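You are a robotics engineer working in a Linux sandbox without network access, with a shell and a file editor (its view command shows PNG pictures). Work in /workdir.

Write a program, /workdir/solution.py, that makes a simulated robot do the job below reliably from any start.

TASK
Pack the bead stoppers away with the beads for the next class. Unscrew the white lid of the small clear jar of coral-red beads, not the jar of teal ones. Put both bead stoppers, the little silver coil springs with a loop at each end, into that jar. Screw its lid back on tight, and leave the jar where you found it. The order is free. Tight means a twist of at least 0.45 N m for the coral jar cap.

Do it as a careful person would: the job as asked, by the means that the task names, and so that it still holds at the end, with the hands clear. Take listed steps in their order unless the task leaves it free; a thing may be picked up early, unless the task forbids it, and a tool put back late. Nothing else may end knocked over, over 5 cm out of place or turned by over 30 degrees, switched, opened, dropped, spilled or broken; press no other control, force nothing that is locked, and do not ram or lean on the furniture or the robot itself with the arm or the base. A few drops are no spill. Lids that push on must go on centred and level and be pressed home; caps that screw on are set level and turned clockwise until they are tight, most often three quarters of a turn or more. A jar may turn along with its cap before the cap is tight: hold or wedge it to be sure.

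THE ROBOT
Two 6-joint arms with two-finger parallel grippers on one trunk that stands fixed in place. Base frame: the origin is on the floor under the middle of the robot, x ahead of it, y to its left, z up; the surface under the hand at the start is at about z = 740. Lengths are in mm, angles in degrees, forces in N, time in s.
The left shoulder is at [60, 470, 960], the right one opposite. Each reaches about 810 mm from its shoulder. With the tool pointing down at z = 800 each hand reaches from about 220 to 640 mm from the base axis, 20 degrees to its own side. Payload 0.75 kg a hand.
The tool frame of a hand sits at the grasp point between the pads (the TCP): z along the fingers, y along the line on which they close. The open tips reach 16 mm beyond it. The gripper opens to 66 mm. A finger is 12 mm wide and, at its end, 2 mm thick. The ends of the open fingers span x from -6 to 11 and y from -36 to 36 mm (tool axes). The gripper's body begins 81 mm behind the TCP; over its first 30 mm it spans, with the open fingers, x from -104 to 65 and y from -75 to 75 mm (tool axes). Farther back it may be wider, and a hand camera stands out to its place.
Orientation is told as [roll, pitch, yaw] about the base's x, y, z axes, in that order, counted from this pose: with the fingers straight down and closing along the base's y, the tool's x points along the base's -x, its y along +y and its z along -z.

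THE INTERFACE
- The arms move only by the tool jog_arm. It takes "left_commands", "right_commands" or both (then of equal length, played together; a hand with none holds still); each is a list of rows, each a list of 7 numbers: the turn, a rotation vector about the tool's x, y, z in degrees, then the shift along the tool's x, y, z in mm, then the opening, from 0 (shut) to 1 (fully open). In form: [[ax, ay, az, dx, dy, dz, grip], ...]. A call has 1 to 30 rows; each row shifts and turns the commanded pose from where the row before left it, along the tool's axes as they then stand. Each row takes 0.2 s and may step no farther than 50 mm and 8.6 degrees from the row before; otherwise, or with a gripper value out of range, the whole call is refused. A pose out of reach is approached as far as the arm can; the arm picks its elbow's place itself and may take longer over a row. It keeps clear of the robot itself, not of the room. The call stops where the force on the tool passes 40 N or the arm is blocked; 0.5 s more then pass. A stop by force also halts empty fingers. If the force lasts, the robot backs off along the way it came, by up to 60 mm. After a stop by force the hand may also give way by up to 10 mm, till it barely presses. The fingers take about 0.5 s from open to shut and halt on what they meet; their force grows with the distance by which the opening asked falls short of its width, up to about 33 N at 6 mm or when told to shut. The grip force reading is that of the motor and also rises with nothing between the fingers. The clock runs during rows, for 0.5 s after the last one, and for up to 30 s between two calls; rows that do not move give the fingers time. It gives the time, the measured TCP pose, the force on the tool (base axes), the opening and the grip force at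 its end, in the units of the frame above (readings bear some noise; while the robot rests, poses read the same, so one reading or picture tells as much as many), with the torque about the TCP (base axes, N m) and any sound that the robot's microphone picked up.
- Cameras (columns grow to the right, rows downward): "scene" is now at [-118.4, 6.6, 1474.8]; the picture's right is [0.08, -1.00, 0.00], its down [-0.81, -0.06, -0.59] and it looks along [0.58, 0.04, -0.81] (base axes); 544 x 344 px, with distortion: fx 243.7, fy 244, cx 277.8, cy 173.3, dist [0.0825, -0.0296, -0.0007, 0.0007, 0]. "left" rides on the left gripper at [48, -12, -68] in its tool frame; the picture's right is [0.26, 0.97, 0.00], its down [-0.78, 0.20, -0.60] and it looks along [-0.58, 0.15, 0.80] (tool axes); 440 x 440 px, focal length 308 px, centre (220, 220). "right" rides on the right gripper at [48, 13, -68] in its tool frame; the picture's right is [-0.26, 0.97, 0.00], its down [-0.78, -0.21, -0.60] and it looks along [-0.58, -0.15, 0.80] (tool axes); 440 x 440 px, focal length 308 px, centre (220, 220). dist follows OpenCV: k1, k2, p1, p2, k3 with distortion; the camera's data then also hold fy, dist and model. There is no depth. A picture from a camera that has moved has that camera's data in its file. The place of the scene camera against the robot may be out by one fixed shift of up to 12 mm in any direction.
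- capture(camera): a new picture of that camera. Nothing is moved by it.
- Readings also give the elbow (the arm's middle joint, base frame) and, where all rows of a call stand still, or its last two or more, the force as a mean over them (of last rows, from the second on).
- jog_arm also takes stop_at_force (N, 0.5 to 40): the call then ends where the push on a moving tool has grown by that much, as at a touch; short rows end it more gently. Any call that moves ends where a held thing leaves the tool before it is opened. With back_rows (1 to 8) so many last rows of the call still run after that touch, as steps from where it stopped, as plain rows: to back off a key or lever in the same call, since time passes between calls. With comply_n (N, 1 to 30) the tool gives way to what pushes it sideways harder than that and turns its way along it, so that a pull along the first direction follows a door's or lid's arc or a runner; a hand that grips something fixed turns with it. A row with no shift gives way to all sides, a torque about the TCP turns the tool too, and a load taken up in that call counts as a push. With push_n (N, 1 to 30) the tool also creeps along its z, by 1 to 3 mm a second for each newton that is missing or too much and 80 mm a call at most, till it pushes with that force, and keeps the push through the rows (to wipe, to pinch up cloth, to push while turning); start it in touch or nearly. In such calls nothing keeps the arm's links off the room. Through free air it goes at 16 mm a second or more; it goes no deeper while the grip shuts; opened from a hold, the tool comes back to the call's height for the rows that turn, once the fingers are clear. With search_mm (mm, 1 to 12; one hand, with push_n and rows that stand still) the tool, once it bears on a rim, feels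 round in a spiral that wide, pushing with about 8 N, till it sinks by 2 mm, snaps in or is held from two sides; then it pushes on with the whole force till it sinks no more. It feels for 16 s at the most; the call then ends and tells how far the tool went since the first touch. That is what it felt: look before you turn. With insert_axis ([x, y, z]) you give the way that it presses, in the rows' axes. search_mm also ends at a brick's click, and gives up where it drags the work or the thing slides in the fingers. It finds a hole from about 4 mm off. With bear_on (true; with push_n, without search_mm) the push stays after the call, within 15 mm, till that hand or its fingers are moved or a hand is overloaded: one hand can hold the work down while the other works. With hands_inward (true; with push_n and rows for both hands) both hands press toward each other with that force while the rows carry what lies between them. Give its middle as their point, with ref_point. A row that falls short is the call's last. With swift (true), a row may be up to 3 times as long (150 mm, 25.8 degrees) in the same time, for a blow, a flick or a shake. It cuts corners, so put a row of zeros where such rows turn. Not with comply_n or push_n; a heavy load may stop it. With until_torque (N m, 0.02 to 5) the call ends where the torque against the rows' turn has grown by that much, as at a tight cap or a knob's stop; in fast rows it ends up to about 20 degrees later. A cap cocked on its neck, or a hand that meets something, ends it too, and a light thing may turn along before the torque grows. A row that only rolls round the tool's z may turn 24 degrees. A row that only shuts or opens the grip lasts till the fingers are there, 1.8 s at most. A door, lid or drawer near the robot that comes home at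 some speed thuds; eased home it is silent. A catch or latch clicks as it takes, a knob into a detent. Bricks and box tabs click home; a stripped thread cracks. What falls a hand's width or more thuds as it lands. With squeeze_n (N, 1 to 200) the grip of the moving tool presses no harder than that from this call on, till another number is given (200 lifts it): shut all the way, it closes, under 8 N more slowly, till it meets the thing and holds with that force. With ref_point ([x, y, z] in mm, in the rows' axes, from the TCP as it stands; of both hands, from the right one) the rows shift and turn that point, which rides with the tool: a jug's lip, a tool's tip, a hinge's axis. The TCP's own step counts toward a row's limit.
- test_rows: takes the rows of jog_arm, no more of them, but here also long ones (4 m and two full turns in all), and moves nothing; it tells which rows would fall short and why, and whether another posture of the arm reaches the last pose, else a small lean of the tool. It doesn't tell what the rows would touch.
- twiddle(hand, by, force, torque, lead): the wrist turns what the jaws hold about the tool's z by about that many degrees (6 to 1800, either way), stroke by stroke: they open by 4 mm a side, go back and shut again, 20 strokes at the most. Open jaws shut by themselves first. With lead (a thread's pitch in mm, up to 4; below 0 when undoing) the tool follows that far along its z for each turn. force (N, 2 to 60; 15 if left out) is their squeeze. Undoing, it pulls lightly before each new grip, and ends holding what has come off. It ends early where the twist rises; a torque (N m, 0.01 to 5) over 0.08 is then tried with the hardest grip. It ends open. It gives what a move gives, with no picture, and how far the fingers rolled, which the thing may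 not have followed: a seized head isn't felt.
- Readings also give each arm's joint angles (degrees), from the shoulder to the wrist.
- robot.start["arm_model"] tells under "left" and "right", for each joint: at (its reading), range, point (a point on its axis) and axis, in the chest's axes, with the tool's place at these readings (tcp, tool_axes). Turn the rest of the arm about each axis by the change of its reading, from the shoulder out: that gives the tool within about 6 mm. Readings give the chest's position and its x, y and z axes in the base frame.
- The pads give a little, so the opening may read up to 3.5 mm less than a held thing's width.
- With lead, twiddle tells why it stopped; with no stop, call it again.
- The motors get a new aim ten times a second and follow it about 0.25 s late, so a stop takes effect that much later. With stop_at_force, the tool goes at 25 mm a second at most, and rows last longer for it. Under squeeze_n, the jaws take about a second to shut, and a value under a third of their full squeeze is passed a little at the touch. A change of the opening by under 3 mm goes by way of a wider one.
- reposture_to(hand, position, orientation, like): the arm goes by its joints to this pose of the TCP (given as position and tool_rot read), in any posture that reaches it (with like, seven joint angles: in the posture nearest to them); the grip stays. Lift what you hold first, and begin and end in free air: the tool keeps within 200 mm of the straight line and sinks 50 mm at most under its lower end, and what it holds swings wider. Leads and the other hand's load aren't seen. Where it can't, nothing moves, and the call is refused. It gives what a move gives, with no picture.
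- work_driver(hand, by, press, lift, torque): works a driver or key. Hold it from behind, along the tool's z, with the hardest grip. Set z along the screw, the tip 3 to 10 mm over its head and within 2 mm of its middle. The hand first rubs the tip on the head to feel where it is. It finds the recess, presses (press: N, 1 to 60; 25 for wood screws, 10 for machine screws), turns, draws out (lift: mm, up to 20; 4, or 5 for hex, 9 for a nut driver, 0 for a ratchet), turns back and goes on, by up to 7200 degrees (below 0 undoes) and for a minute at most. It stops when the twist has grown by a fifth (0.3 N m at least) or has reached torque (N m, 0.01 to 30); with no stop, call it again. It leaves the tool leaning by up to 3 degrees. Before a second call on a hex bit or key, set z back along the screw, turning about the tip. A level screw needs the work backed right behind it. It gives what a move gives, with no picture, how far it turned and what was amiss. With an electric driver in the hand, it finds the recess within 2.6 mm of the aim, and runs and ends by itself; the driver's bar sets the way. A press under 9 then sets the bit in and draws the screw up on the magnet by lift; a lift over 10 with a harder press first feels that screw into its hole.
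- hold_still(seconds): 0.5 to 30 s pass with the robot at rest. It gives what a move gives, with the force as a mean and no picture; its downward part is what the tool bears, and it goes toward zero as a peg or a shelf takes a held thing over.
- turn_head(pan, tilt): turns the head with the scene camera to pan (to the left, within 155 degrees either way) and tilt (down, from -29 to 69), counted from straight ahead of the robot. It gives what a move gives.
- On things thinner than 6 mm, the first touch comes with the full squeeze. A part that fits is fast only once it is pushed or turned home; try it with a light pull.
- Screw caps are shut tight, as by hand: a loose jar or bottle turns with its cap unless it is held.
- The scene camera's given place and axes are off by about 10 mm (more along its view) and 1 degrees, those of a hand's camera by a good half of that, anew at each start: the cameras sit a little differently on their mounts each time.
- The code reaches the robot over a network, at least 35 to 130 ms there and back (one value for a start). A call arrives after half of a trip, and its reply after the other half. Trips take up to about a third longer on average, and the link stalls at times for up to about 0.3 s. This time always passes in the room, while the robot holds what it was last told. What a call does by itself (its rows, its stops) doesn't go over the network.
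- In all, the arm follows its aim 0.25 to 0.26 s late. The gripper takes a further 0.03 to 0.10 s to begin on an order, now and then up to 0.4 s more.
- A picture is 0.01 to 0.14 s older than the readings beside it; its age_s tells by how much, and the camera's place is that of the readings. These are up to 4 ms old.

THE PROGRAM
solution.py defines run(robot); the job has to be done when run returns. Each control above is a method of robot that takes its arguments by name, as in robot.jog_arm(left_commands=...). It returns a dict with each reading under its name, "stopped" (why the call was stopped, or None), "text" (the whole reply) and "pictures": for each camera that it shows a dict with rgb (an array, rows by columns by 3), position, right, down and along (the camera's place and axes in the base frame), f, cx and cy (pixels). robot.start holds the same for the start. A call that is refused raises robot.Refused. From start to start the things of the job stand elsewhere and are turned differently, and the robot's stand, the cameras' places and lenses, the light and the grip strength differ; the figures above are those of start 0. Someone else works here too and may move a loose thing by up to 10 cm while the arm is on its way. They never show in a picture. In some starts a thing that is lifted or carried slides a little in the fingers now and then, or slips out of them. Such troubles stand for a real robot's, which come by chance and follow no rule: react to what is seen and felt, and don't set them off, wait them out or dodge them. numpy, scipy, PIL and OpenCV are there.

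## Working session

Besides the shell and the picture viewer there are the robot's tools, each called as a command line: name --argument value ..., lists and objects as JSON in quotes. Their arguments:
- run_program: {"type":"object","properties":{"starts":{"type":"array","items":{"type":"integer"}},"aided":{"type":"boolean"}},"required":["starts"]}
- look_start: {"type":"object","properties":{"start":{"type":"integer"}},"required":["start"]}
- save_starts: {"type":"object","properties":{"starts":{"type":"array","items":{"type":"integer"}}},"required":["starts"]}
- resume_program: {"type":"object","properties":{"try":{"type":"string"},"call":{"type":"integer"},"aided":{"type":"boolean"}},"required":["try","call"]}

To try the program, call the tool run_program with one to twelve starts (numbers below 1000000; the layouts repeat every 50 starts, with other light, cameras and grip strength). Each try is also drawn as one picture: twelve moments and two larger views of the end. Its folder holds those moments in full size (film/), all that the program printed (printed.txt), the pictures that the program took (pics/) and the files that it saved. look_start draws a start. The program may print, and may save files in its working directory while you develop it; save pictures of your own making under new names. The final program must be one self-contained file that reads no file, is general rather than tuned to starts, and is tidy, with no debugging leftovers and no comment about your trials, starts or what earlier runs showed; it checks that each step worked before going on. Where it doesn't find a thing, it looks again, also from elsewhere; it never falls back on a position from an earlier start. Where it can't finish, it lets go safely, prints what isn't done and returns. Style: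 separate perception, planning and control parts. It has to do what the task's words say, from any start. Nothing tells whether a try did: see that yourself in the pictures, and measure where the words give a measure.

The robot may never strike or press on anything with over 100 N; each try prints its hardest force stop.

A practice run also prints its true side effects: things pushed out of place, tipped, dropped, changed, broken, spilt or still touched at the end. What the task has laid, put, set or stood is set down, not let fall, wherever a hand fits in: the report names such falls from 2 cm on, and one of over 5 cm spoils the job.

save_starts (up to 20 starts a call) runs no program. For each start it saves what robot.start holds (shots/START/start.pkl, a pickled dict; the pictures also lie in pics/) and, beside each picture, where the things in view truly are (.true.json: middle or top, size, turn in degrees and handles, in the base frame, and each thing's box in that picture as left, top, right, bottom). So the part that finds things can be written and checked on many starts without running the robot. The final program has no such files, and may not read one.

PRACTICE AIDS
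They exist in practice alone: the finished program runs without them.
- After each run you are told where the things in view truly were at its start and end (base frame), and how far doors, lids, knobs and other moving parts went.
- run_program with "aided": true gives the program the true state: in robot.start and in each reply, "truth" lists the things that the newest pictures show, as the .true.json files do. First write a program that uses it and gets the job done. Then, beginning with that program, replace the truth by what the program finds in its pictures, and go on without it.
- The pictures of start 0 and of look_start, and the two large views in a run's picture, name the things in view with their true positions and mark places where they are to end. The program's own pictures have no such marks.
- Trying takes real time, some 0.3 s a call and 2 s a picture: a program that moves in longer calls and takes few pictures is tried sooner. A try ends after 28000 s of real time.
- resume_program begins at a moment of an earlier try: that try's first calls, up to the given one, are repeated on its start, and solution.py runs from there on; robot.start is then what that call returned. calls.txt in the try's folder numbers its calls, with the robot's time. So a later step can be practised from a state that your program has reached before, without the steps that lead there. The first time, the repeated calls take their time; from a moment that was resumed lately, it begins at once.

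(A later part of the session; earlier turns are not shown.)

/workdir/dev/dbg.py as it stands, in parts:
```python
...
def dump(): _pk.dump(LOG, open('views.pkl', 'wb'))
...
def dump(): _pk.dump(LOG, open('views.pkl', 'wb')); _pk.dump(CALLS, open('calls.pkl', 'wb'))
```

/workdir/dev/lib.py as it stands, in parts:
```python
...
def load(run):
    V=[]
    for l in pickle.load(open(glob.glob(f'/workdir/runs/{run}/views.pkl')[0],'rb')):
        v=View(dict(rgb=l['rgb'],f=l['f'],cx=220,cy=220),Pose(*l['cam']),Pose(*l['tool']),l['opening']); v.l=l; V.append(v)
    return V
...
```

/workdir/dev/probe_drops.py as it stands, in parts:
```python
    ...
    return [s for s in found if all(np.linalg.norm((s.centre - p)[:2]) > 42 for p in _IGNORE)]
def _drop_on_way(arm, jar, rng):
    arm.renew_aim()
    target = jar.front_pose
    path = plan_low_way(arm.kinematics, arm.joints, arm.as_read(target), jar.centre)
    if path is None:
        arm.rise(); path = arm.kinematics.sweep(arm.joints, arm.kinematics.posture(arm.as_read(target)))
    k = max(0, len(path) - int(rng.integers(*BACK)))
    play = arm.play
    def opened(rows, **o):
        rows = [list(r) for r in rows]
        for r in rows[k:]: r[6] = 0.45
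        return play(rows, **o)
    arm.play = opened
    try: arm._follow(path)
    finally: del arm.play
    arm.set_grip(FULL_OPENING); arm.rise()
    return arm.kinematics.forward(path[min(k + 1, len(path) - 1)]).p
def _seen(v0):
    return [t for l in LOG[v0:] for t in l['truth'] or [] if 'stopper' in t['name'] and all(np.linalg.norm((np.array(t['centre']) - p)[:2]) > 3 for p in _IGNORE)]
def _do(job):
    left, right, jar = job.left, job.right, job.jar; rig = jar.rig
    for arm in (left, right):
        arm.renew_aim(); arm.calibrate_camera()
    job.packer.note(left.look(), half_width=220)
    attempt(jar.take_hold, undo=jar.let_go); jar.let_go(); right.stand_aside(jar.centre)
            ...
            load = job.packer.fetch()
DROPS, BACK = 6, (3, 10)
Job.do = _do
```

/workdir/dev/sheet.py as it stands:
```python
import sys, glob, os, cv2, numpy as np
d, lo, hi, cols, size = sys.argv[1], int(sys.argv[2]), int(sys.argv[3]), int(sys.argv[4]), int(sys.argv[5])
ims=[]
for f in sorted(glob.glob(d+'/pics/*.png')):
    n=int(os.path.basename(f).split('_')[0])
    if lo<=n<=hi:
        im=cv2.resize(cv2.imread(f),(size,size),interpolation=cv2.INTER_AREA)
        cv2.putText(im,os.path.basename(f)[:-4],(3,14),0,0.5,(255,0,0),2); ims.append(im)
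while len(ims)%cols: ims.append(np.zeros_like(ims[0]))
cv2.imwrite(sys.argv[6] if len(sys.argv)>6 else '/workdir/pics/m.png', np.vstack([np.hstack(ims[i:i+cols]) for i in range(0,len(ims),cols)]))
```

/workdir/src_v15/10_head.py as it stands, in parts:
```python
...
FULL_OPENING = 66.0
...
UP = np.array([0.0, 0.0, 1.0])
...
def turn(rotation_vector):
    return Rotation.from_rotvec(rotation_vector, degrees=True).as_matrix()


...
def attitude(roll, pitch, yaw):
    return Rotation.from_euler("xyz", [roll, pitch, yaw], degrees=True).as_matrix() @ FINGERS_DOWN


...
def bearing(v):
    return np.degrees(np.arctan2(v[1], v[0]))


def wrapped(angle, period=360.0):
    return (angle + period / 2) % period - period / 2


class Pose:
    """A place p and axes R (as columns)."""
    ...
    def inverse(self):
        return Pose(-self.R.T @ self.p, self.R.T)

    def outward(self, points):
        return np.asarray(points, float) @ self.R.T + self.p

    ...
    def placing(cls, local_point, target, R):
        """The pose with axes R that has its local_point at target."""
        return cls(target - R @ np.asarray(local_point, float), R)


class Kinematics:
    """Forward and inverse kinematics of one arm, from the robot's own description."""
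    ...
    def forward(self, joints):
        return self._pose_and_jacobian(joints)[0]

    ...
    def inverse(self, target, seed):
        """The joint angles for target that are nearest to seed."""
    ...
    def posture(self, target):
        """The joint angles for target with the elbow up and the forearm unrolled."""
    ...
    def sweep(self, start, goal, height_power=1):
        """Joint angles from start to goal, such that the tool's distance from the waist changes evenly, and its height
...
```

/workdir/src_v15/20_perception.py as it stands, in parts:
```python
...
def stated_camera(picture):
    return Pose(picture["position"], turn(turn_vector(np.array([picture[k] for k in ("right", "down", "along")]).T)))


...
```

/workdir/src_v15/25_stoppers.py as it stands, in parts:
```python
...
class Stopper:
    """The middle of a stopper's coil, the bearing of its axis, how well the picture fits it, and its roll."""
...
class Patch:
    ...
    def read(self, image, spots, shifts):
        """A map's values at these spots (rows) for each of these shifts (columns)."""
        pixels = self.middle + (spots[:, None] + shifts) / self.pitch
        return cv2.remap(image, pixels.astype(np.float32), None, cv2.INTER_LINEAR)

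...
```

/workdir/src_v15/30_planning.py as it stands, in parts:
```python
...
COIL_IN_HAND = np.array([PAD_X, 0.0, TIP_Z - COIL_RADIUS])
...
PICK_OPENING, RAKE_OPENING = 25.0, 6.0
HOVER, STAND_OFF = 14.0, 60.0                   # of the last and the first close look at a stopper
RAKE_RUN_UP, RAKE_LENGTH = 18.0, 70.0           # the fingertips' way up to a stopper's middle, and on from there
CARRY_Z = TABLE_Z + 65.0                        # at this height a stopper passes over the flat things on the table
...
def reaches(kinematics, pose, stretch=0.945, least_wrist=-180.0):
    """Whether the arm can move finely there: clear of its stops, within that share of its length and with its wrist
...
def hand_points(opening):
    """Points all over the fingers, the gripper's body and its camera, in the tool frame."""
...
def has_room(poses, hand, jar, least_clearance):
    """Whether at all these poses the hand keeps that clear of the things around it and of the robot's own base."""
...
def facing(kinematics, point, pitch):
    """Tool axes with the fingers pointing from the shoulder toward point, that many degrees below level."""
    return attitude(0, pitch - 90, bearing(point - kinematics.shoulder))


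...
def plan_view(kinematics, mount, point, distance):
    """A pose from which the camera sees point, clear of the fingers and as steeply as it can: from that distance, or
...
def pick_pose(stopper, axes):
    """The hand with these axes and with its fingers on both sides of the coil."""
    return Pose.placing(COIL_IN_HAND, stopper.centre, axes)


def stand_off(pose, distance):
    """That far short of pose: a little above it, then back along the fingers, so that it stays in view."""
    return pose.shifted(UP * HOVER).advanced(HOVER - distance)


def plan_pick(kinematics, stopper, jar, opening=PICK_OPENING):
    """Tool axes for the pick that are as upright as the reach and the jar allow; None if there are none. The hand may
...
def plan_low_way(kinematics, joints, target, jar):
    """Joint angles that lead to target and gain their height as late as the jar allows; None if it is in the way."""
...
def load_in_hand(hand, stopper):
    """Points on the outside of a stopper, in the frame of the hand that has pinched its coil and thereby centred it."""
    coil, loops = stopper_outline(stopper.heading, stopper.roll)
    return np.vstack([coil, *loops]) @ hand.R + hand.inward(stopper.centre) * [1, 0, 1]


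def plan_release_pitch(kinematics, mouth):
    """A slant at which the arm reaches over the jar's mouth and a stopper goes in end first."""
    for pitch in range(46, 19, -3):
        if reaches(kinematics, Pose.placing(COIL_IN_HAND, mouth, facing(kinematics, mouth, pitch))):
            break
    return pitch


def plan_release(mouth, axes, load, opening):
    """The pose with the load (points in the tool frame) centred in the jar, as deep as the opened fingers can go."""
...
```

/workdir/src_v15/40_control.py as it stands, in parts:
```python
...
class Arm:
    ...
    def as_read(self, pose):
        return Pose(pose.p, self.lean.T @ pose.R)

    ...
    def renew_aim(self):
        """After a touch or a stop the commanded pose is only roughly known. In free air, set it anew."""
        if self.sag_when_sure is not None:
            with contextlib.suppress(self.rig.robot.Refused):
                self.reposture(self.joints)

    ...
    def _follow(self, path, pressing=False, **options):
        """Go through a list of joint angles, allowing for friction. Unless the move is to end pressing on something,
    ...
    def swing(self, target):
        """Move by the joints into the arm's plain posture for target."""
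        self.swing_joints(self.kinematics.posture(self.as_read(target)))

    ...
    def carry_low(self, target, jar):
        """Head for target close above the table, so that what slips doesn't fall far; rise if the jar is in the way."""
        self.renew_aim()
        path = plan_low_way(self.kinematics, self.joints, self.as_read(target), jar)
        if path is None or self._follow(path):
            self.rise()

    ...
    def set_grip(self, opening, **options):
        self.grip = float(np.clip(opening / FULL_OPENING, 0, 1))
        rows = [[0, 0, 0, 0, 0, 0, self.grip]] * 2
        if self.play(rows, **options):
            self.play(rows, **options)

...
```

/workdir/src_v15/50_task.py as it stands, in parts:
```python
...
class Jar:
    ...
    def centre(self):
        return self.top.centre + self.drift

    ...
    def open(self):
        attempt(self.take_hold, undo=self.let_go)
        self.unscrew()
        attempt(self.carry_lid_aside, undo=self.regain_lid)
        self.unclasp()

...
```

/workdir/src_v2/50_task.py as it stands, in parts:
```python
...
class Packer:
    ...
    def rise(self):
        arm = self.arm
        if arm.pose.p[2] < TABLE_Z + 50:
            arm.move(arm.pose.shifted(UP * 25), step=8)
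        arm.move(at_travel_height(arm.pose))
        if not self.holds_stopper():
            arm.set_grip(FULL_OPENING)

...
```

```bash
cd /workdir; python3 dev/sheet.py runs/070_start250 55 200 7 228 pics/a.png; awk '$1>=85 && $1<=165' runs/070_start250/calls.txt | tr '\n' ';' | sed 's/ s jog_arm/j/g; s/ s capture/C/g; s/ s reposture_to/R/g'
```

```text
85 149.3j;86 151.0j;87 152.6j;88 154.6j;89 155.7j;90 157.9j;91 159.2j;92 161.2j;93 161.3C;94 163.8j;95 163.9C;96 168.7j;97 170.8j;98 170.9C;99 174.0j;100 175.9j;101 176.0C;102 178.9j;103 180.3j;104 181.7j;105 183.1j;106 183.1C;107 186.1j;108 187.5j;109 189.2j;110 190.8j;111 193.2j;112 194.1j;113 196.1j;114 197.6j;115 198.4R;116 202.1j;117 203.5j;118 203.6C;119 205.0j;120 205.8R;121 207.2j;122 208.9j;123 210.7j;124 212.7j;125 215.1j;126 216.6j;127 218.6j;128 218.7C;129 221.0j;130 221.1C;131 225.3j;132 225.4C;133 229.6j;134 229.6C;135 233.9j;136 236.8j;137 236.8C;138 240.3j;139 242.3j;140 242.3C;141 247.4j;142 247.4C;143 250.4j;144 250.4C;145 255.0j;146 255.1C;147 259.6j;148 259.7C;149 263.9j;150 265.3j;151 266.7j;152 268.0j;153 268.1C;154 273.0j;155 274.7j;156 276.3j;157 277.6j;158 277.7C;159 279.5j;160 280.8j;161 282.2j;162 283.4j;163 283.4C;164 287.6j;165 287.7C;
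```

View /workdir/pics/a.png

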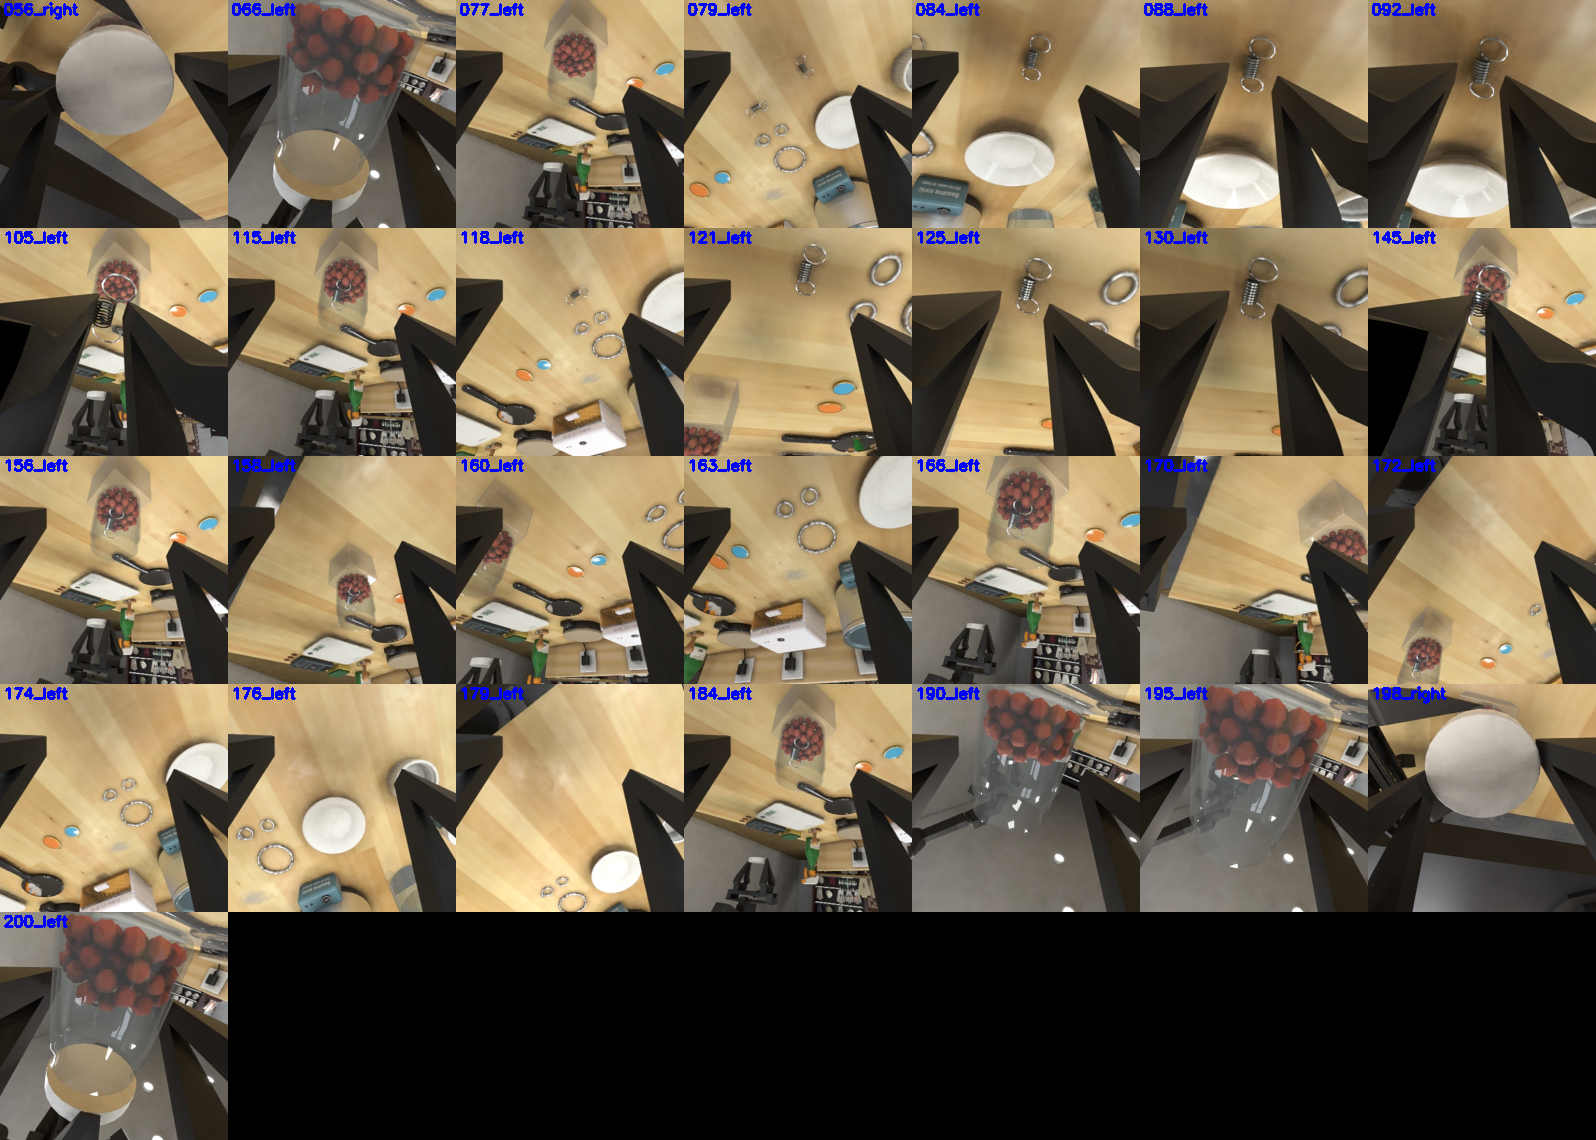

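```bash
cd /workdir; cat > solution.py <<'E'
def run(robot):
    s = robot.start
    print(s.get('text', '')[:900])
    print({k: s[k] for k in s if k in ('stopped', 'left_position', 'left_opening', 'left_tool_rot', 'time')})
    def show(r):
        print(r['time'], [(t['centre'], t['yaw'], t['tilt']) for t in r.get('truth', []) if 'stopper' in t['name']])
    show(s)
    show(robot.capture(camera='left'))
    robot.hold_still(seconds=2)
    for pan, tilt in ((0, 55), (-35, 55), (35, 55), (0, 69)):
        robot.turn_head(pan=pan, tilt=tilt)
        show(robot.capture(camera='scene'))
E
```

```text
(no output)
```

resume_program --try "070_start250" --call 119 --aided true

```text
start 250: the program crashed; ended at 205 s after 1 calls; force stops 0; side effects: jar coral/cap is still touched; bead stopper was dropped, not set down; picture: runs/071_start250/film.png
truly, at the start (base frame, mm): coral bead jar middle [350.0, -150.0, 836.0], turned -90.0 degrees; spring bead stopper middle [418.0, 144.0, 745.0], turned 5.0 degrees; spring bead stopper middle [439.0, 37.0, 745.0], turned -92.0 degrees; coral jar cap middle [350.0, -150.0, 869.0], turned -90.0 degrees; acrylic block middle [350.0, -150.0, 770.0], turned -90.0 degrees; silver band ring middle [500.0, 50.0, 742.0], turned -90.0 degrees; silver signet ring middle [500.0, 10.0, 744.0], turned -90.0 degrees; repair dish middle [540.0, 160.0, 752.0], turned -90.0 degrees; oval resin pendant middle [530.0, -170.0, 742.0], turned -90.0 degrees; silver bangle middle [570.0, 30.0, 743.0], turned -90.0 degrees; round resin pendant middle [530.0, -110.0, 742.0], turned -90.0 degrees; bead dish middle [515.0, 310.0, 757.0], turned -90.0 degrees
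truly, at the end (base frame, mm): coral bead jar middle [351.0, -150.0, 836.0], turned -90.0 degrees; spring bead stopper middle [349.0, -154.0, 834.0], turned -66.0 degrees; coral jar cap middle [482.0, -365.0, 908.0], turned -160.0 degrees; acrylic block middle [350.0, -150.0, 770.0], turned -90.0 degrees; hand mirror middle [585.0, -315.0, 746.0], turned 0.0 degrees; bead scale middle [585.0, -510.0, 749.0], turned -90.0 degrees; oval resin pendant middle [530.0, -170.0, 742.0], turned -90.0 degrees; silver signet ring middle [500.0, 10.0, 744.0], turned -90.0 degrees; coin middle [475.0, -655.0, 741.0], turned -90.0 degrees; coin middle [475.0, -690.0, 741.0], turned -90.0 degrees; turntable plate middle [830.0, -390.0, 774.0], turned to -0.0 degrees (shut 0.0, open 360.0); card reader middle [579.0, -690.0, 750.0], turned -90.0 degrees; display turntable middle [816.0, -390.0, 754.0], turned -90.0 degrees; lamp tray middle [765.0, -160.0, 759.0], slid to 0.0 (shut 0.0, open 100.0); coin middle [475.0, -725.0, 741.0], turned -90.0 degrees; resin curing lamp middle [800.0, -160.0, 782.0], turned -90.0 degrees
truly, parts that move: cleaner start key slides from 0 (shut) to 2 (open) mm: -0 at the start, -0 to -0 on the way, -0 at the end; lamp timer key slides from 0 (shut) to 2 (open) mm: -0 at the start, -0 to -0 on the way, -0 at the end; lamp tray slides from 0 (shut) to 100 (open) mm: 0 at the start, 0 to 0 on the way, 0 at the end; turntable key slides from 0 (shut) to 2 (open) mm: -0 at the start, -0 to -0 on the way, -0 at the end; turntable plate turns from 0 (shut) to 360 (open) degrees: -0 at the start, -0 to -0 on the way, -0 at the end
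time: 205.0
left_position: [335.0, -137.6, 931.5]
left_tool_rot: [0.7, -39.3, -65.6]
left_ft_force: [10.5, -23.1, -1.5]
left_ft_torque: [-0.28, -0.05, -0.02]
left_opening: 0.0
left_grip_force: 23.7
left_joint angles: [65.9, 42.3, 0.0, 58.4, -1.3, 40.0, 1.2]
left_elbow: [159.8, 247.2, 1142.6]
right_position: [480.5, -366.2, 917.4]
right_tool_rot: [-0.1, -2.6, 175.1]
right_ft_force: [0.9, 0.7, -0.4]
right_ft_torque: [0.02, 0.01, 0.0]
right_opening: 59.0
right_grip_force: 33.4
right_joint angles: [13.5, 20.3, 0.0, 89.9, 0.9, 72.1, -162.0]
right_elbow: [217.2, -432.3, 1219.3]
left joints allow a turn about the tool's z of: [170.0, -170.0]
chest position: [-0.1, -0.0, 960.0]
chest axes: [[1.0, 0.0, 0.0], [0.0, 1.0, 0.0], [0.0, 0.0, 1.0]]
head pan, tilt: [-8.0, 47.3]
heard: thud
stopped in row 5 (left hand): the held thing left the tool; the commanded pose is now the measured one
{'stopped': 'stopped in row 5 (left hand): the held thing left the tool; the commanded pose is now the measured one', 'time': 205.0, 'left_position': [335.0, -137.6, 931.5], 'left_tool_rot': [0.7, -39.3, -65.6], 'left_opening': 0.0}
205.0 [([349.0, -154.0, 834.0], -66.0, 23), ([-56.0, -112.0, 160.0], -40.0, 100)]
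Traceback (most recent call last):
  File "solution.py", line 8, in run
    show(robot.capture(camera='left'))
    ~~~~^^^^^^^^^^^^^^^^^^^^^^^^^^^^^^
  File "solution.py", line 6, in show
    print(r['time'], [(t['centre'], t['yaw'], t['tilt']) for t in r.get('truth', []) if 'stopper' in t['name']])
          ~^^^^^^^^
KeyError: 'time'
```

```bash
cd /workdir; cp final_v15.py solution.py
```

```text
(no output)
```

```bash
cd /workdir; md5sum solution.py; cat > /tmp/slips.py <<'E'
import glob,pickle,numpy as np,os,re
for f in sorted(glob.glob('/workdir/runs/*/calls.pkl')):
    d=os.path.dirname(f); sol=open(d+'/solution.py').read()
    if 'Job.do = _do' in sol: continue
    C=pickle.load(open(f,'rb'))
    for i,c in enumerate(C):
        s=c['reply'].get('stopped')
        if s and 'left the tool' in s:
            side='left' if 'left hand' in s else 'right'
            r=c['reply']
            print(os.path.basename(d),side,'t',r['time'],np.round(r[side+'_position']),'open',r[side+'_opening'],'| ',open(d+'/printed.txt').read().strip().split('\n')[-1][:50])
E
python3 /tmp/slips.py; ls runs/*/calls.pkl | wc -l
```

```text
53a07e30d8079a1bf0f209515440458f  solution.py
014_start33 left t 247.5 [437. -14. 913.] open 0.0 |  2 of 2 stoppers are in the jar; the lid is tight.
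014_start7 left t 179.8 [402. 222. 782.] open 0.0 |  2 of 2 stoppers are in the jar; the lid is tight.
016_start14 left t 182.8 [472. -32. 920.] open 0.0 |  1 of 2 stoppers are in the jar; the lid is tight.
023_start38 left t 155.2 [479.  48. 864.] open 0.0 |  Not done: 2 of 2 stoppers were not seen to go into
023_start62 left t 194.2 [308. 168. 778.] open 0.2 |  Not done: 1 of 2 stoppers were not seen to go into
023_start62 left t 228.5 [348. -78. 904.] open 0.0 |  Not done: 1 of 2 stoppers were not seen to go into
023_start65 left t 149.2 [360. -45. 930.] open 0.1 |  Both stoppers are in the jar and its lid is tight.
024_start14 left t 45.1 [525.  48. 776.] open 0.8 |  
024_start14 left t 88.8 [525.  46. 774.] open 0.0 |  
024_start14 left t 371.2 [ 396. -119.  915.] open 0.0 |  
024_start33 left t 229.4 [447. -51. 911.] open 0.8 |  
024_start33 left t 303.6 [495. -21. 922.] open 0.0 |  
024_start33 left t 355.1 [497. -17. 769.] open 26.3 |  
024_start33 left t 413.6 [ 432. -103.  917.] open 0.0 |  
024_start38 left t 229.2 [ 398. -136.  892.] open 0.4 |  
024_start38 left t 280.1 [452.   8. 920.] open 0.0 |  
024_start38 left t 382.6 [388.  25. 920.] open 0.0 |  
024_start62 left t 370.1 [394.  89. 785.] open 0.0 |  
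031_start85 left t 207.0 [460. -18. 780.] open 0.0 |  Both stoppers are in the jar and its lid is tight.
033_start115 left t 199.4 [355. 225. 902.] open 0.0 |  Both stoppers are in the jar and its lid is tight.
048_start90 left t 200.7 [331. -51. 939.] open 0.0 |  Not done: 1 of 2 stoppers were not seen to go into
048_start93 left t 139.3 [362. -32. 919.] open 0.0 |  Both stoppers are in the jar and its lid is tight.
050_start159 left t 191.3 [372.  -2. 847.] open 0.0 |  Both stoppers are in the jar and its lid is tight.
053_start185 left t 190.0 [459. -19. 776.] open 0.0 |  Both stoppers are in the jar and its lid is tight.
053_start185 left t 235.6 [450.  -8. 796.] open 0.4 |  Both stoppers are in the jar and its lid is tight.
054_start214 left t 176.6 [529.  46. 765.] open 0.0 |  Both stoppers are in the jar and its lid is tight.
264
```

```bash
cd /workdir; cat dev/t_rake.py | head -40; grep -h "^drop" runs/06[58]_*/printed.txt runs/0[56][0-9]_*/printed.txt | grep LOST | sort -u | cut -c1-70; grep -h "^drop" runs/*/printed.txt | wc -l
```

```text
from lib import *
import re
from multiprocessing import Pool
from collections import Counter
L=pickle.load(open('layouts.pkl','rb'))
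S=pickle.load(open('/workdir/shots/0/start.pkl','rb')); K={s:Kinematics(S,s) for s in ('left','right')}
land=[]
for f in sorted(glob.glob('/workdir/runs/06[0-5]_start*/trace.txt')):
    n=int(f.split('_start')[1].split('/')[0])%50
    for m in re.finditer(r'OUTCOME drop \d \(\[(.*?)\]',open(f).read()):
        p=np.array(m[1].split(','),float)
        if p[2]>-100: land.append((n,p))
A=[(np.array(L[land[i//4][0]][0]),r) for i,r in enumerate(pickle.load(open('class.pkl','rb'))) if r[0] is None]
cases=[('drop',j,Stopper(np.r_[j[:2]+r[4],744.6],r[5]),r) for j,r in A]
cases+=[('move',np.r_[np.array(r[4])-r[5],869.5],Stopper(np.r_[r[4],744.6],r[6]),r) for r in pickle.load(open('class2.pkl','rb')) if r[0] is None]
def one(c):
    kind,j,s,r=c; out=[]
    for side in ('left','right'):
        t=time.time(); p=plan_rake(K[side],s,j)
        if p: 
            q=K[side].posture(Pose.placing(COIL_IN_HAND,s.centre+p[1]*RAKE_LENGTH,p[0])); e=Stopper(s.centre+p[1]*(RAKE_LENGTH+10),bearing(p[1])+90); p=(*p,(round(wrapped(bearing(p[1])-bearing(K[side].shoulder-s.centre))),abs(round(wrapped(bearing(p[1])-bearing(p[0][:,1])-90,180)/30)*30)))
            return kind,r[1] is not None,r[2] or bool(r[3]),side,p[2],int(q[4]),int(q[3]),plan_pick(K[side],e,j) is not None,time.time()-t
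    return kind,r[1] is not None,r[2] or bool(r[3]),None,(s.centre-j)[:2].round().tolist()
if __name__=='__main__':
    with Pool(2) as P: R=P.map(one,cases)
    for k,v in sorted(Counter((r[0],r[1],r[2],str(r[3])) for r in R).items()): print('kind,Rpick,old draw,rake',k,v)
    G=[r for r in R if r[3]]
    print('veer',Counter(r[4] for r in G)); print('wrist',np.percentile([r[5] for r in G],[0,10,25,50]),'forearm',np.percentile([abs(r[6]) for r in G],[50,75,90,100]),'then pickable',np.mean([r[7] for r in G]),'t',np.percentile([r[8] for r in G],[50,100]))
    print([r[4] for r in R if not r[3] and not r[1]])
drop 1 ([42, 48, -91], 121, 0) LOST views 26+22 jar moved 0
drop 2 ([-17, 55, -91], -144, 0) LOST views 28+25 jar moved 0
drop 2 ([-32, 80, -92], 162, 133) LOST views 50+48 jar moved 0
drop 2 ([-57, 54, -91], 53, 0) LOST views 28+26 jar moved 0
drop 2 ([27, 75, -91], 64, 0) LOST views 28+26 jar moved 0
drop 2 ([47, 76, -91], -20, 0) LOST views 27+23 jar moved 0
drop 2 ([49, 16, -91], -2, 180) LOST views 34+23 jar moved 0
drop 2 ([92, 51, -91], -169, 0) LOST views 27+22 jar moved 0
drop 3 ([-237, -225, -831], 30, 0) LOST views 34+16 jar moved 0
drop 3 ([-275, 24, -785], -85, 0) LOST views 36+15 jar moved 0
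drop 3 ([-49, 25, -91], 34, 180) LOST views 33+24 jar moved 0
drop 4 ([-47, 52, -92], -108, 133) LOST views 36+26 jar moved 0
drop 4 ([17, 65, -92], -40, 133) LOST views 62+17 jar moved 0
drop 5 ([-41, 16, -88], 94, 90) LOST views 66+22 jar moved 0
drop 5 ([-52, -8, -91], 89, 0) LOST views 64+24 jar moved 0
drop 5 ([10, 61, -91], -128, 0) LOST views 59+25 jar moved 0
drop 5 ([37, 60, -91], -131, 0) LOST views 40+23 jar moved 0
227
```

```bash
cd /workdir/dev; cat > t_free.py <<'E'
from lib import *
import re
from multiprocessing import Pool
from collections import Counter
L=pickle.load(open('layouts.pkl','rb'))
S=pickle.load(open('/workdir/shots/0/start.pkl','rb')); K={s:Kinematics(S,s) for s in ('left','right')}
land=[]
for f in sorted(glob.glob('/workdir/runs/06[0-8]_start*/trace.txt')):
    for m in re.finditer(r'OUTCOME drop \d \(\[(.*?)\], (-?\d+)',open(f).read()):
        p=np.array(m[1].split(','),float)
        if p[2]>-100 and np.linalg.norm(p[:2])<115: land.append((tuple(p[:2]),float(m[2])))
land=sorted(set(land)); rng=np.random.default_rng(0)
cases=[]
for p,h in land:
    for k in range(2):
        j=np.r_[np.array(L[int(rng.integers(50))][0])[:2],869.5]; cases.append((j,Stopper(np.r_[j[:2]+p,744.6],h)))
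def one(c):
    j,s=c
    for name,f in (('pick',plan_pick),('rake',plan_rake)):
        for side in ('left','right'):
            if f(K[side],s,j) is not None: return name+side
    return None
if __name__=='__main__':
    print(len(land))
    with Pool(2) as P: R=P.map(one,cases)
    print(Counter(R))
    bad=[(j,s.centre,s.heading) for (j,s),r in zip(cases,R) if r is None]
    pickle.dump(bad,open('bad.pkl','wb'))
    for j,c,h in bad: print(j[:2],(c-j)[:2],h)
E
time python3 t_free.py
```

```text
Traceback (most recent call last):
  File "/workdir/dev/t_free.py", line 16, in <module>
    j=np.r_[np.array(L[int(rng.integers(50))][0])[:2],869.5]; cases.append((j,Stopper(np.r_[j[:2]+p,744.6],h)))
                     ~^^^^^^^^^^^^^^^^^^^^^^^
KeyError: 42

real	0m0.948s
user	0m0.739s
sys	0m0.127s
```

```bash
cd /workdir/dev; sed -i 's/L\[int(rng.integers(50))\]/L[int(rng.choice(list(L)))]/' t_free.py; time python3 t_free.py
```

```text
101
Counter({'pickleft': 156, 'pickright': 18, None: 14, 'rakeleft': 11, 'rakeright': 3})
[ 350. -200.] [-82. -27.] -118.0
[ 450. -200.] [-52.  -8.] 89.0
[ 400. -200.] [-52.  -8.] 89.0
[ 350. -150.] [-49.  25.] 34.0
[ 400. -150.] [-41.  16.] 94.0
[ 350. -100.] [-41.  16.] 94.0
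[ 350. -200.] [-33.  42.] -151.0
[ 350. -200.] [-33.  42.] -151.0
[ 450. -200.] [-2. 55.] -96.0
[ 450. -200.] [-2. 58.] 38.0
[ 400. -200.] [42. 48.] 121.0
[ 400. -150.] [42. 48.] 121.0
[ 450. -200.] [49. 16.] -2.0
[ 400. -100.] [66. 17.] -121.0
real	0m29.694s
user	0m51.963s
sys	0m0.079s
```

```bash
cd /workdir/dev; cat > t_free2.py <<'E'
from lib import *
from multiprocessing import Pool
S=pickle.load(open('/workdir/shots/0/start.pkl','rb')); K={s:Kinematics(S,s) for s in ('left','right')}
LC=float(sys.argv[1]); 
def free(kinematics, stopper, jar):
    hand, inward = hand_points(RAKE_OPENING), bearing(kinematics.shoulder - stopper.centre)
    def awkwardness(course):
        return abs(course - inward) + 0.7 * abs(wrapped(course + 90 - stopper.heading, 180))
    for course in sorted(inward + np.arange(-120, 121, 10), key=awkwardness):
        direction = turn(UP * course)[:, 0]
        way = stopper.centre + np.outer(np.linspace(-RAKE_RUN_UP, RAKE_LENGTH, 5), direction)
        if way[-1, 0] < min(stopper.centre[0], jar[0] - 90) or np.linalg.norm((way[-1] - jar)[:2]) < 85: continue
        if (np.abs(way-jar)[:,:2].max(1)<33).any(): continue
        for lean,yaw,roll in itertools.product((20,30,40),range(0,360,15),(0,-30,30,-60,60,90,-90,180)):
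            axes=attitude(0,-lean,yaw)@turn(UP*roll)
            poses=[Pose.placing(COIL_IN_HAND,p,axes) for p in way]
            if has_room(poses[:1],hand,jar,LC) and has_room(poses[1:]+[stand_off(poses[0],STAND_OFF)],hand,jar,LC) and reaches(kinematics,poses[0],0.97,18):
                return round(course),lean,round(wrapped(yaw-inward-180)),roll
def one(c):
    j,p,h=c; t=time.time()
    return j[:2],(p-j)[:2],h,[free(K[s],Stopper(p,h),j) for s in K],round(time.time()-t,1)
if __name__=='__main__':
    with Pool(2) as P:
        for r in P.map(one,pickle.load(open('bad.pkl','rb'))): print(*r)
E
time python3 t_free2.py 12; python3 t_free2.py 7
```

```text
[ 350. -200.] [-82. -27.] -118.0 [None, None] 1.1
[ 450. -200.] [-52.  -8.] 89.0 [None, (-102, 40, -68, 90)] 1.2
[ 400. -200.] [-52.  -8.] 89.0 [None, (-108, 40, -57, 90)] 0.6
[ 350. -150.] [-49.  25.] 34.0 [None, None] 1.8
[ 400. -150.] [-41.  16.] 94.0 [None, None] 0.8
[ 350. -100.] [-41.  16.] 94.0 [None, None] 0.6
[ 350. -200.] [-33.  42.] -151.0 [(52, 40, 8, 30), None] 0.7
[ 350. -200.] [-33.  42.] -151.0 [(52, 40, 8, 30), None] 0.7
[ 450. -200.] [-2. 55.] -96.0 [None, (-180, 40, -100, -30)] 3.1
[ 450. -200.] [-2. 58.] 38.0 [None, (-180, 40, -100, -30)] 3.1
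[ 400. -200.] [42. 48.] 121.0 [None, (-210, 40, -115, -90)] 2.4
[ 400. -150.] [42. 48.] 121.0 [(14, 40, -34, 90), None] 3.9
[ 450. -200.] [49. 16.] -2.0 [None, None] 1.8
[ 400. -100.] [66. 17.] -121.0 [None, None] 3.9
[ 350. -200.] [-82. -27.] -118.0 [None, None] 2.3
[ 450. -200.] [-52.  -8.] 89.0 [None, (-122, 40, -68, 180)] 1.0
[ 400. -200.] [-52.  -8.] 89.0 [None, (-118, 40, -72, 30)] 1.0
[ 350. -150.] [-49.  25.] 34.0 [(102, 40, 23, -60), None] 1.2
[ 400. -150.] [-41.  16.] 94.0 [(86, 40, 4, -60), None] 0.8
[ 350. -100.] [-41.  16.] 94.0 [(84, 40, 21, -60), None] 0.6
[ 350. -200.] [-33.  42.] -151.0 [(72, 40, 8, 30), (-139, 40, -126, -90)] 0.5
[ 350. -200.] [-33.  42.] -151.0 [(72, 40, 8, 30), (-139, 40, -126, -90)] 0.5
[ 450. -200.] [-2. 55.] -96.0 [None, (-180, 40, -100, -30)] 3.0
[ 450. -200.] [-2. 58.] 38.0 [None, (-180, 40, -100, 0)] 3.2
[ 400. -200.] [42. 48.] 121.0 [None, (-210, 40, -115, 0)] 2.8
[ 400. -150.] [42. 48.] 121.0 [(134, 40, -4, 180), None] 2.4
[ 450. -200.] [49. 16.] -2.0 [None, None] 2.1
[ 400. -100.] [66. 17.] -121.0 [None, (-86, 40, 76, -90)] 2.1
real	0m16.199s
user	0m26.157s
sys	0m0.103s
```

```bash
cd /workdir/dev; cat > /tmp/t.py <<'E'
exec(open('/workdir/dev/lib.py').read())
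S=pickle.load(open('/workdir/shots/0/start.pkl','rb')); k=Kinematics(S,'left')
mount=Pose(S['left_position'],attitude(*S['left_tool_rot'])).inverse()@stated_camera(S['pictures']['left'])
for j in ([350,-150],[400,-200],[450,-150],[400,-100]):
    jar=np.r_[j,869.5]; f=plan_view(k,mount,jar-UP*30,200)
    s=Stopper(jar*[1,1,0]+[30,250,744.6],40); ax=plan_pick(k,s,jar); p=pick_pose(s,ax); p=Pose([*p.p[:2],CARRY_Z],p.R)
    path=plan_low_way(k,k.posture(p),f,jar)
    pit=plan_release_pitch(k,jar); load=load_in_hand(pick_pose(s,ax),s); rel=plan_release(jar+UP*2.5,facing(k,jar,pit),load,20)
    low=lambda P: P.outward(load)[:,2].min()
    print(j,'front',(f.p-jar).round(),'pitch',np.degrees(np.arcsin(-f.R[2,2])).round(),'release pitch',pit,(rel.p-jar).round(),'load low',(low(rel)-872).round())
    print('   ',[(int(np.linalg.norm((k.forward(q).outward(COIL_IN_HAND)-jar)[:2])),int(k.forward(q).outward(COIL_IN_HAND)[2]-740)) for q in path])
E
python3 /tmp/t.py; grep -h "truly" -m0 /dev/null; cat ../runs/048_start90/printed.txt | tail -3; grep -n "left the tool\|opening .* -> 0" ../runs/048_start90/trace.txt | head; tail -30 ../runs/048_start90/trace.txt | grep -i "note st" | head -3
```

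```text
[350, -150] front [-38.  63.  64.] pitch 65.0 release pitch 46 [-6.  5. 18.] load low -8.0
    [(241, 53), (230, 53), (220, 54), (209, 54), (198, 56), (188, 58), (177, 61), (166, 64), (155, 69), (145, 75), (134, 82), (124, 91), (113, 101), (103, 114), (94, 128), (85, 143), (77, 162), (71, 182)]
[400, -200] front [-47.  75.  50.] pitch 55.0 release pitch 31 [-7.  7. 17.] load low -9.0
    [(241, 53), (231, 53), (221, 54), (211, 54), (201, 56), (190, 57), (180, 60), (170, 63), (160, 67), (150, 73), (140, 79), (131, 87), (122, 96), (113, 107), (104, 120), (96, 134), (90, 150), (84, 168)]
[450, -150] front [-50.  65.  58.] pitch 60.0 release pitch 37 [-7.  6. 17.] load low -9.0
    [(240, 53), (229, 53), (217, 54), (206, 55), (195, 56), (183, 58), (172, 62), (161, 66), (149, 71), (138, 78), (128, 86), (117, 96), (107, 108), (98, 121), (90, 137), (83, 155), (77, 175)]
[400, -100] front [-40.  52.  70.] pitch 70.0 release pitch 46 [-7.  4. 18.] load low -8.0
    [(240, 53), (228, 53), (216, 54), (204, 55), (192, 56), (180, 59), (168, 62), (156, 67), (144, 73), (132, 80), (121, 89), (109, 100), (98, 113), (87, 128), (78, 145), (69, 165), (63, 188)]
Not done: 1 of 2 stoppers were not seen to go into the jar.
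77:   !! left 200.7 stopped in row 13 (left hand): the held thing left the tool; the commanded pose is now the F[-0.7, 3.4, -2.1] T[-0.28, -0.19, -0.04] q[63.4 40.  53.7 -2.7 71.9 12.4]
78:   ## left opening 14.3 -> 0.0 at 200.7 pos [331.3, -51.3, 938.8]
```

```bash
cd /workdir; python3 - <<'E'
s=open('dev/probe_drops.py').read()
old=s[s.index("def _drop_on_way"):s.index("def _seen")]
new='''def _drop_on_way(arm, jar, rng):
    arm.renew_aim()
    target = jar.front_pose
    if rng.random() < 0.5:
        path = plan_low_way(arm.kinematics, arm.joints, arm.as_read(target), jar.centre)
        if path is None:
            arm.rise(); path = arm.kinematics.sweep(arm.joints, arm.kinematics.posture(arm.as_read(target)))
        k = max(0, len(path) - int(rng.integers(1, 4)))
    else:
        arm.carry_low(target, jar.centre); arm.swing(target)
        over = Pose.placing(COIL_IN_HAND, jar.mouth.centre + UP * 62, facing(arm.kinematics, jar.centre, jar.release_pitch))
        path = arm.kinematics.sweep(arm.joints, arm.kinematics.posture(arm.as_read(over)))
        k = int(rng.integers(0, 2))
    play = arm.play
    def opened(rows, **o):
        rows = [list(r) for r in rows]
        for r in rows[k:]: r[6] = 0.45
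        return play(rows, **o)
    arm.play = opened
    try: arm._follow(path)
    finally: del arm.play
    arm.set_grip(FULL_OPENING); arm.rise()
    return jar.front_pose.p
'''
s=s.replace(old,new).replace("DROPS, BACK = 6, (3, 10)","DROPS = 7")
open('dev/probe_high.py','w').write(s)
E
./build.sh src/50_task.py dev/dbg.py dev/trace.py dev/probe_high.py
```

```text
2063 solution.py
```

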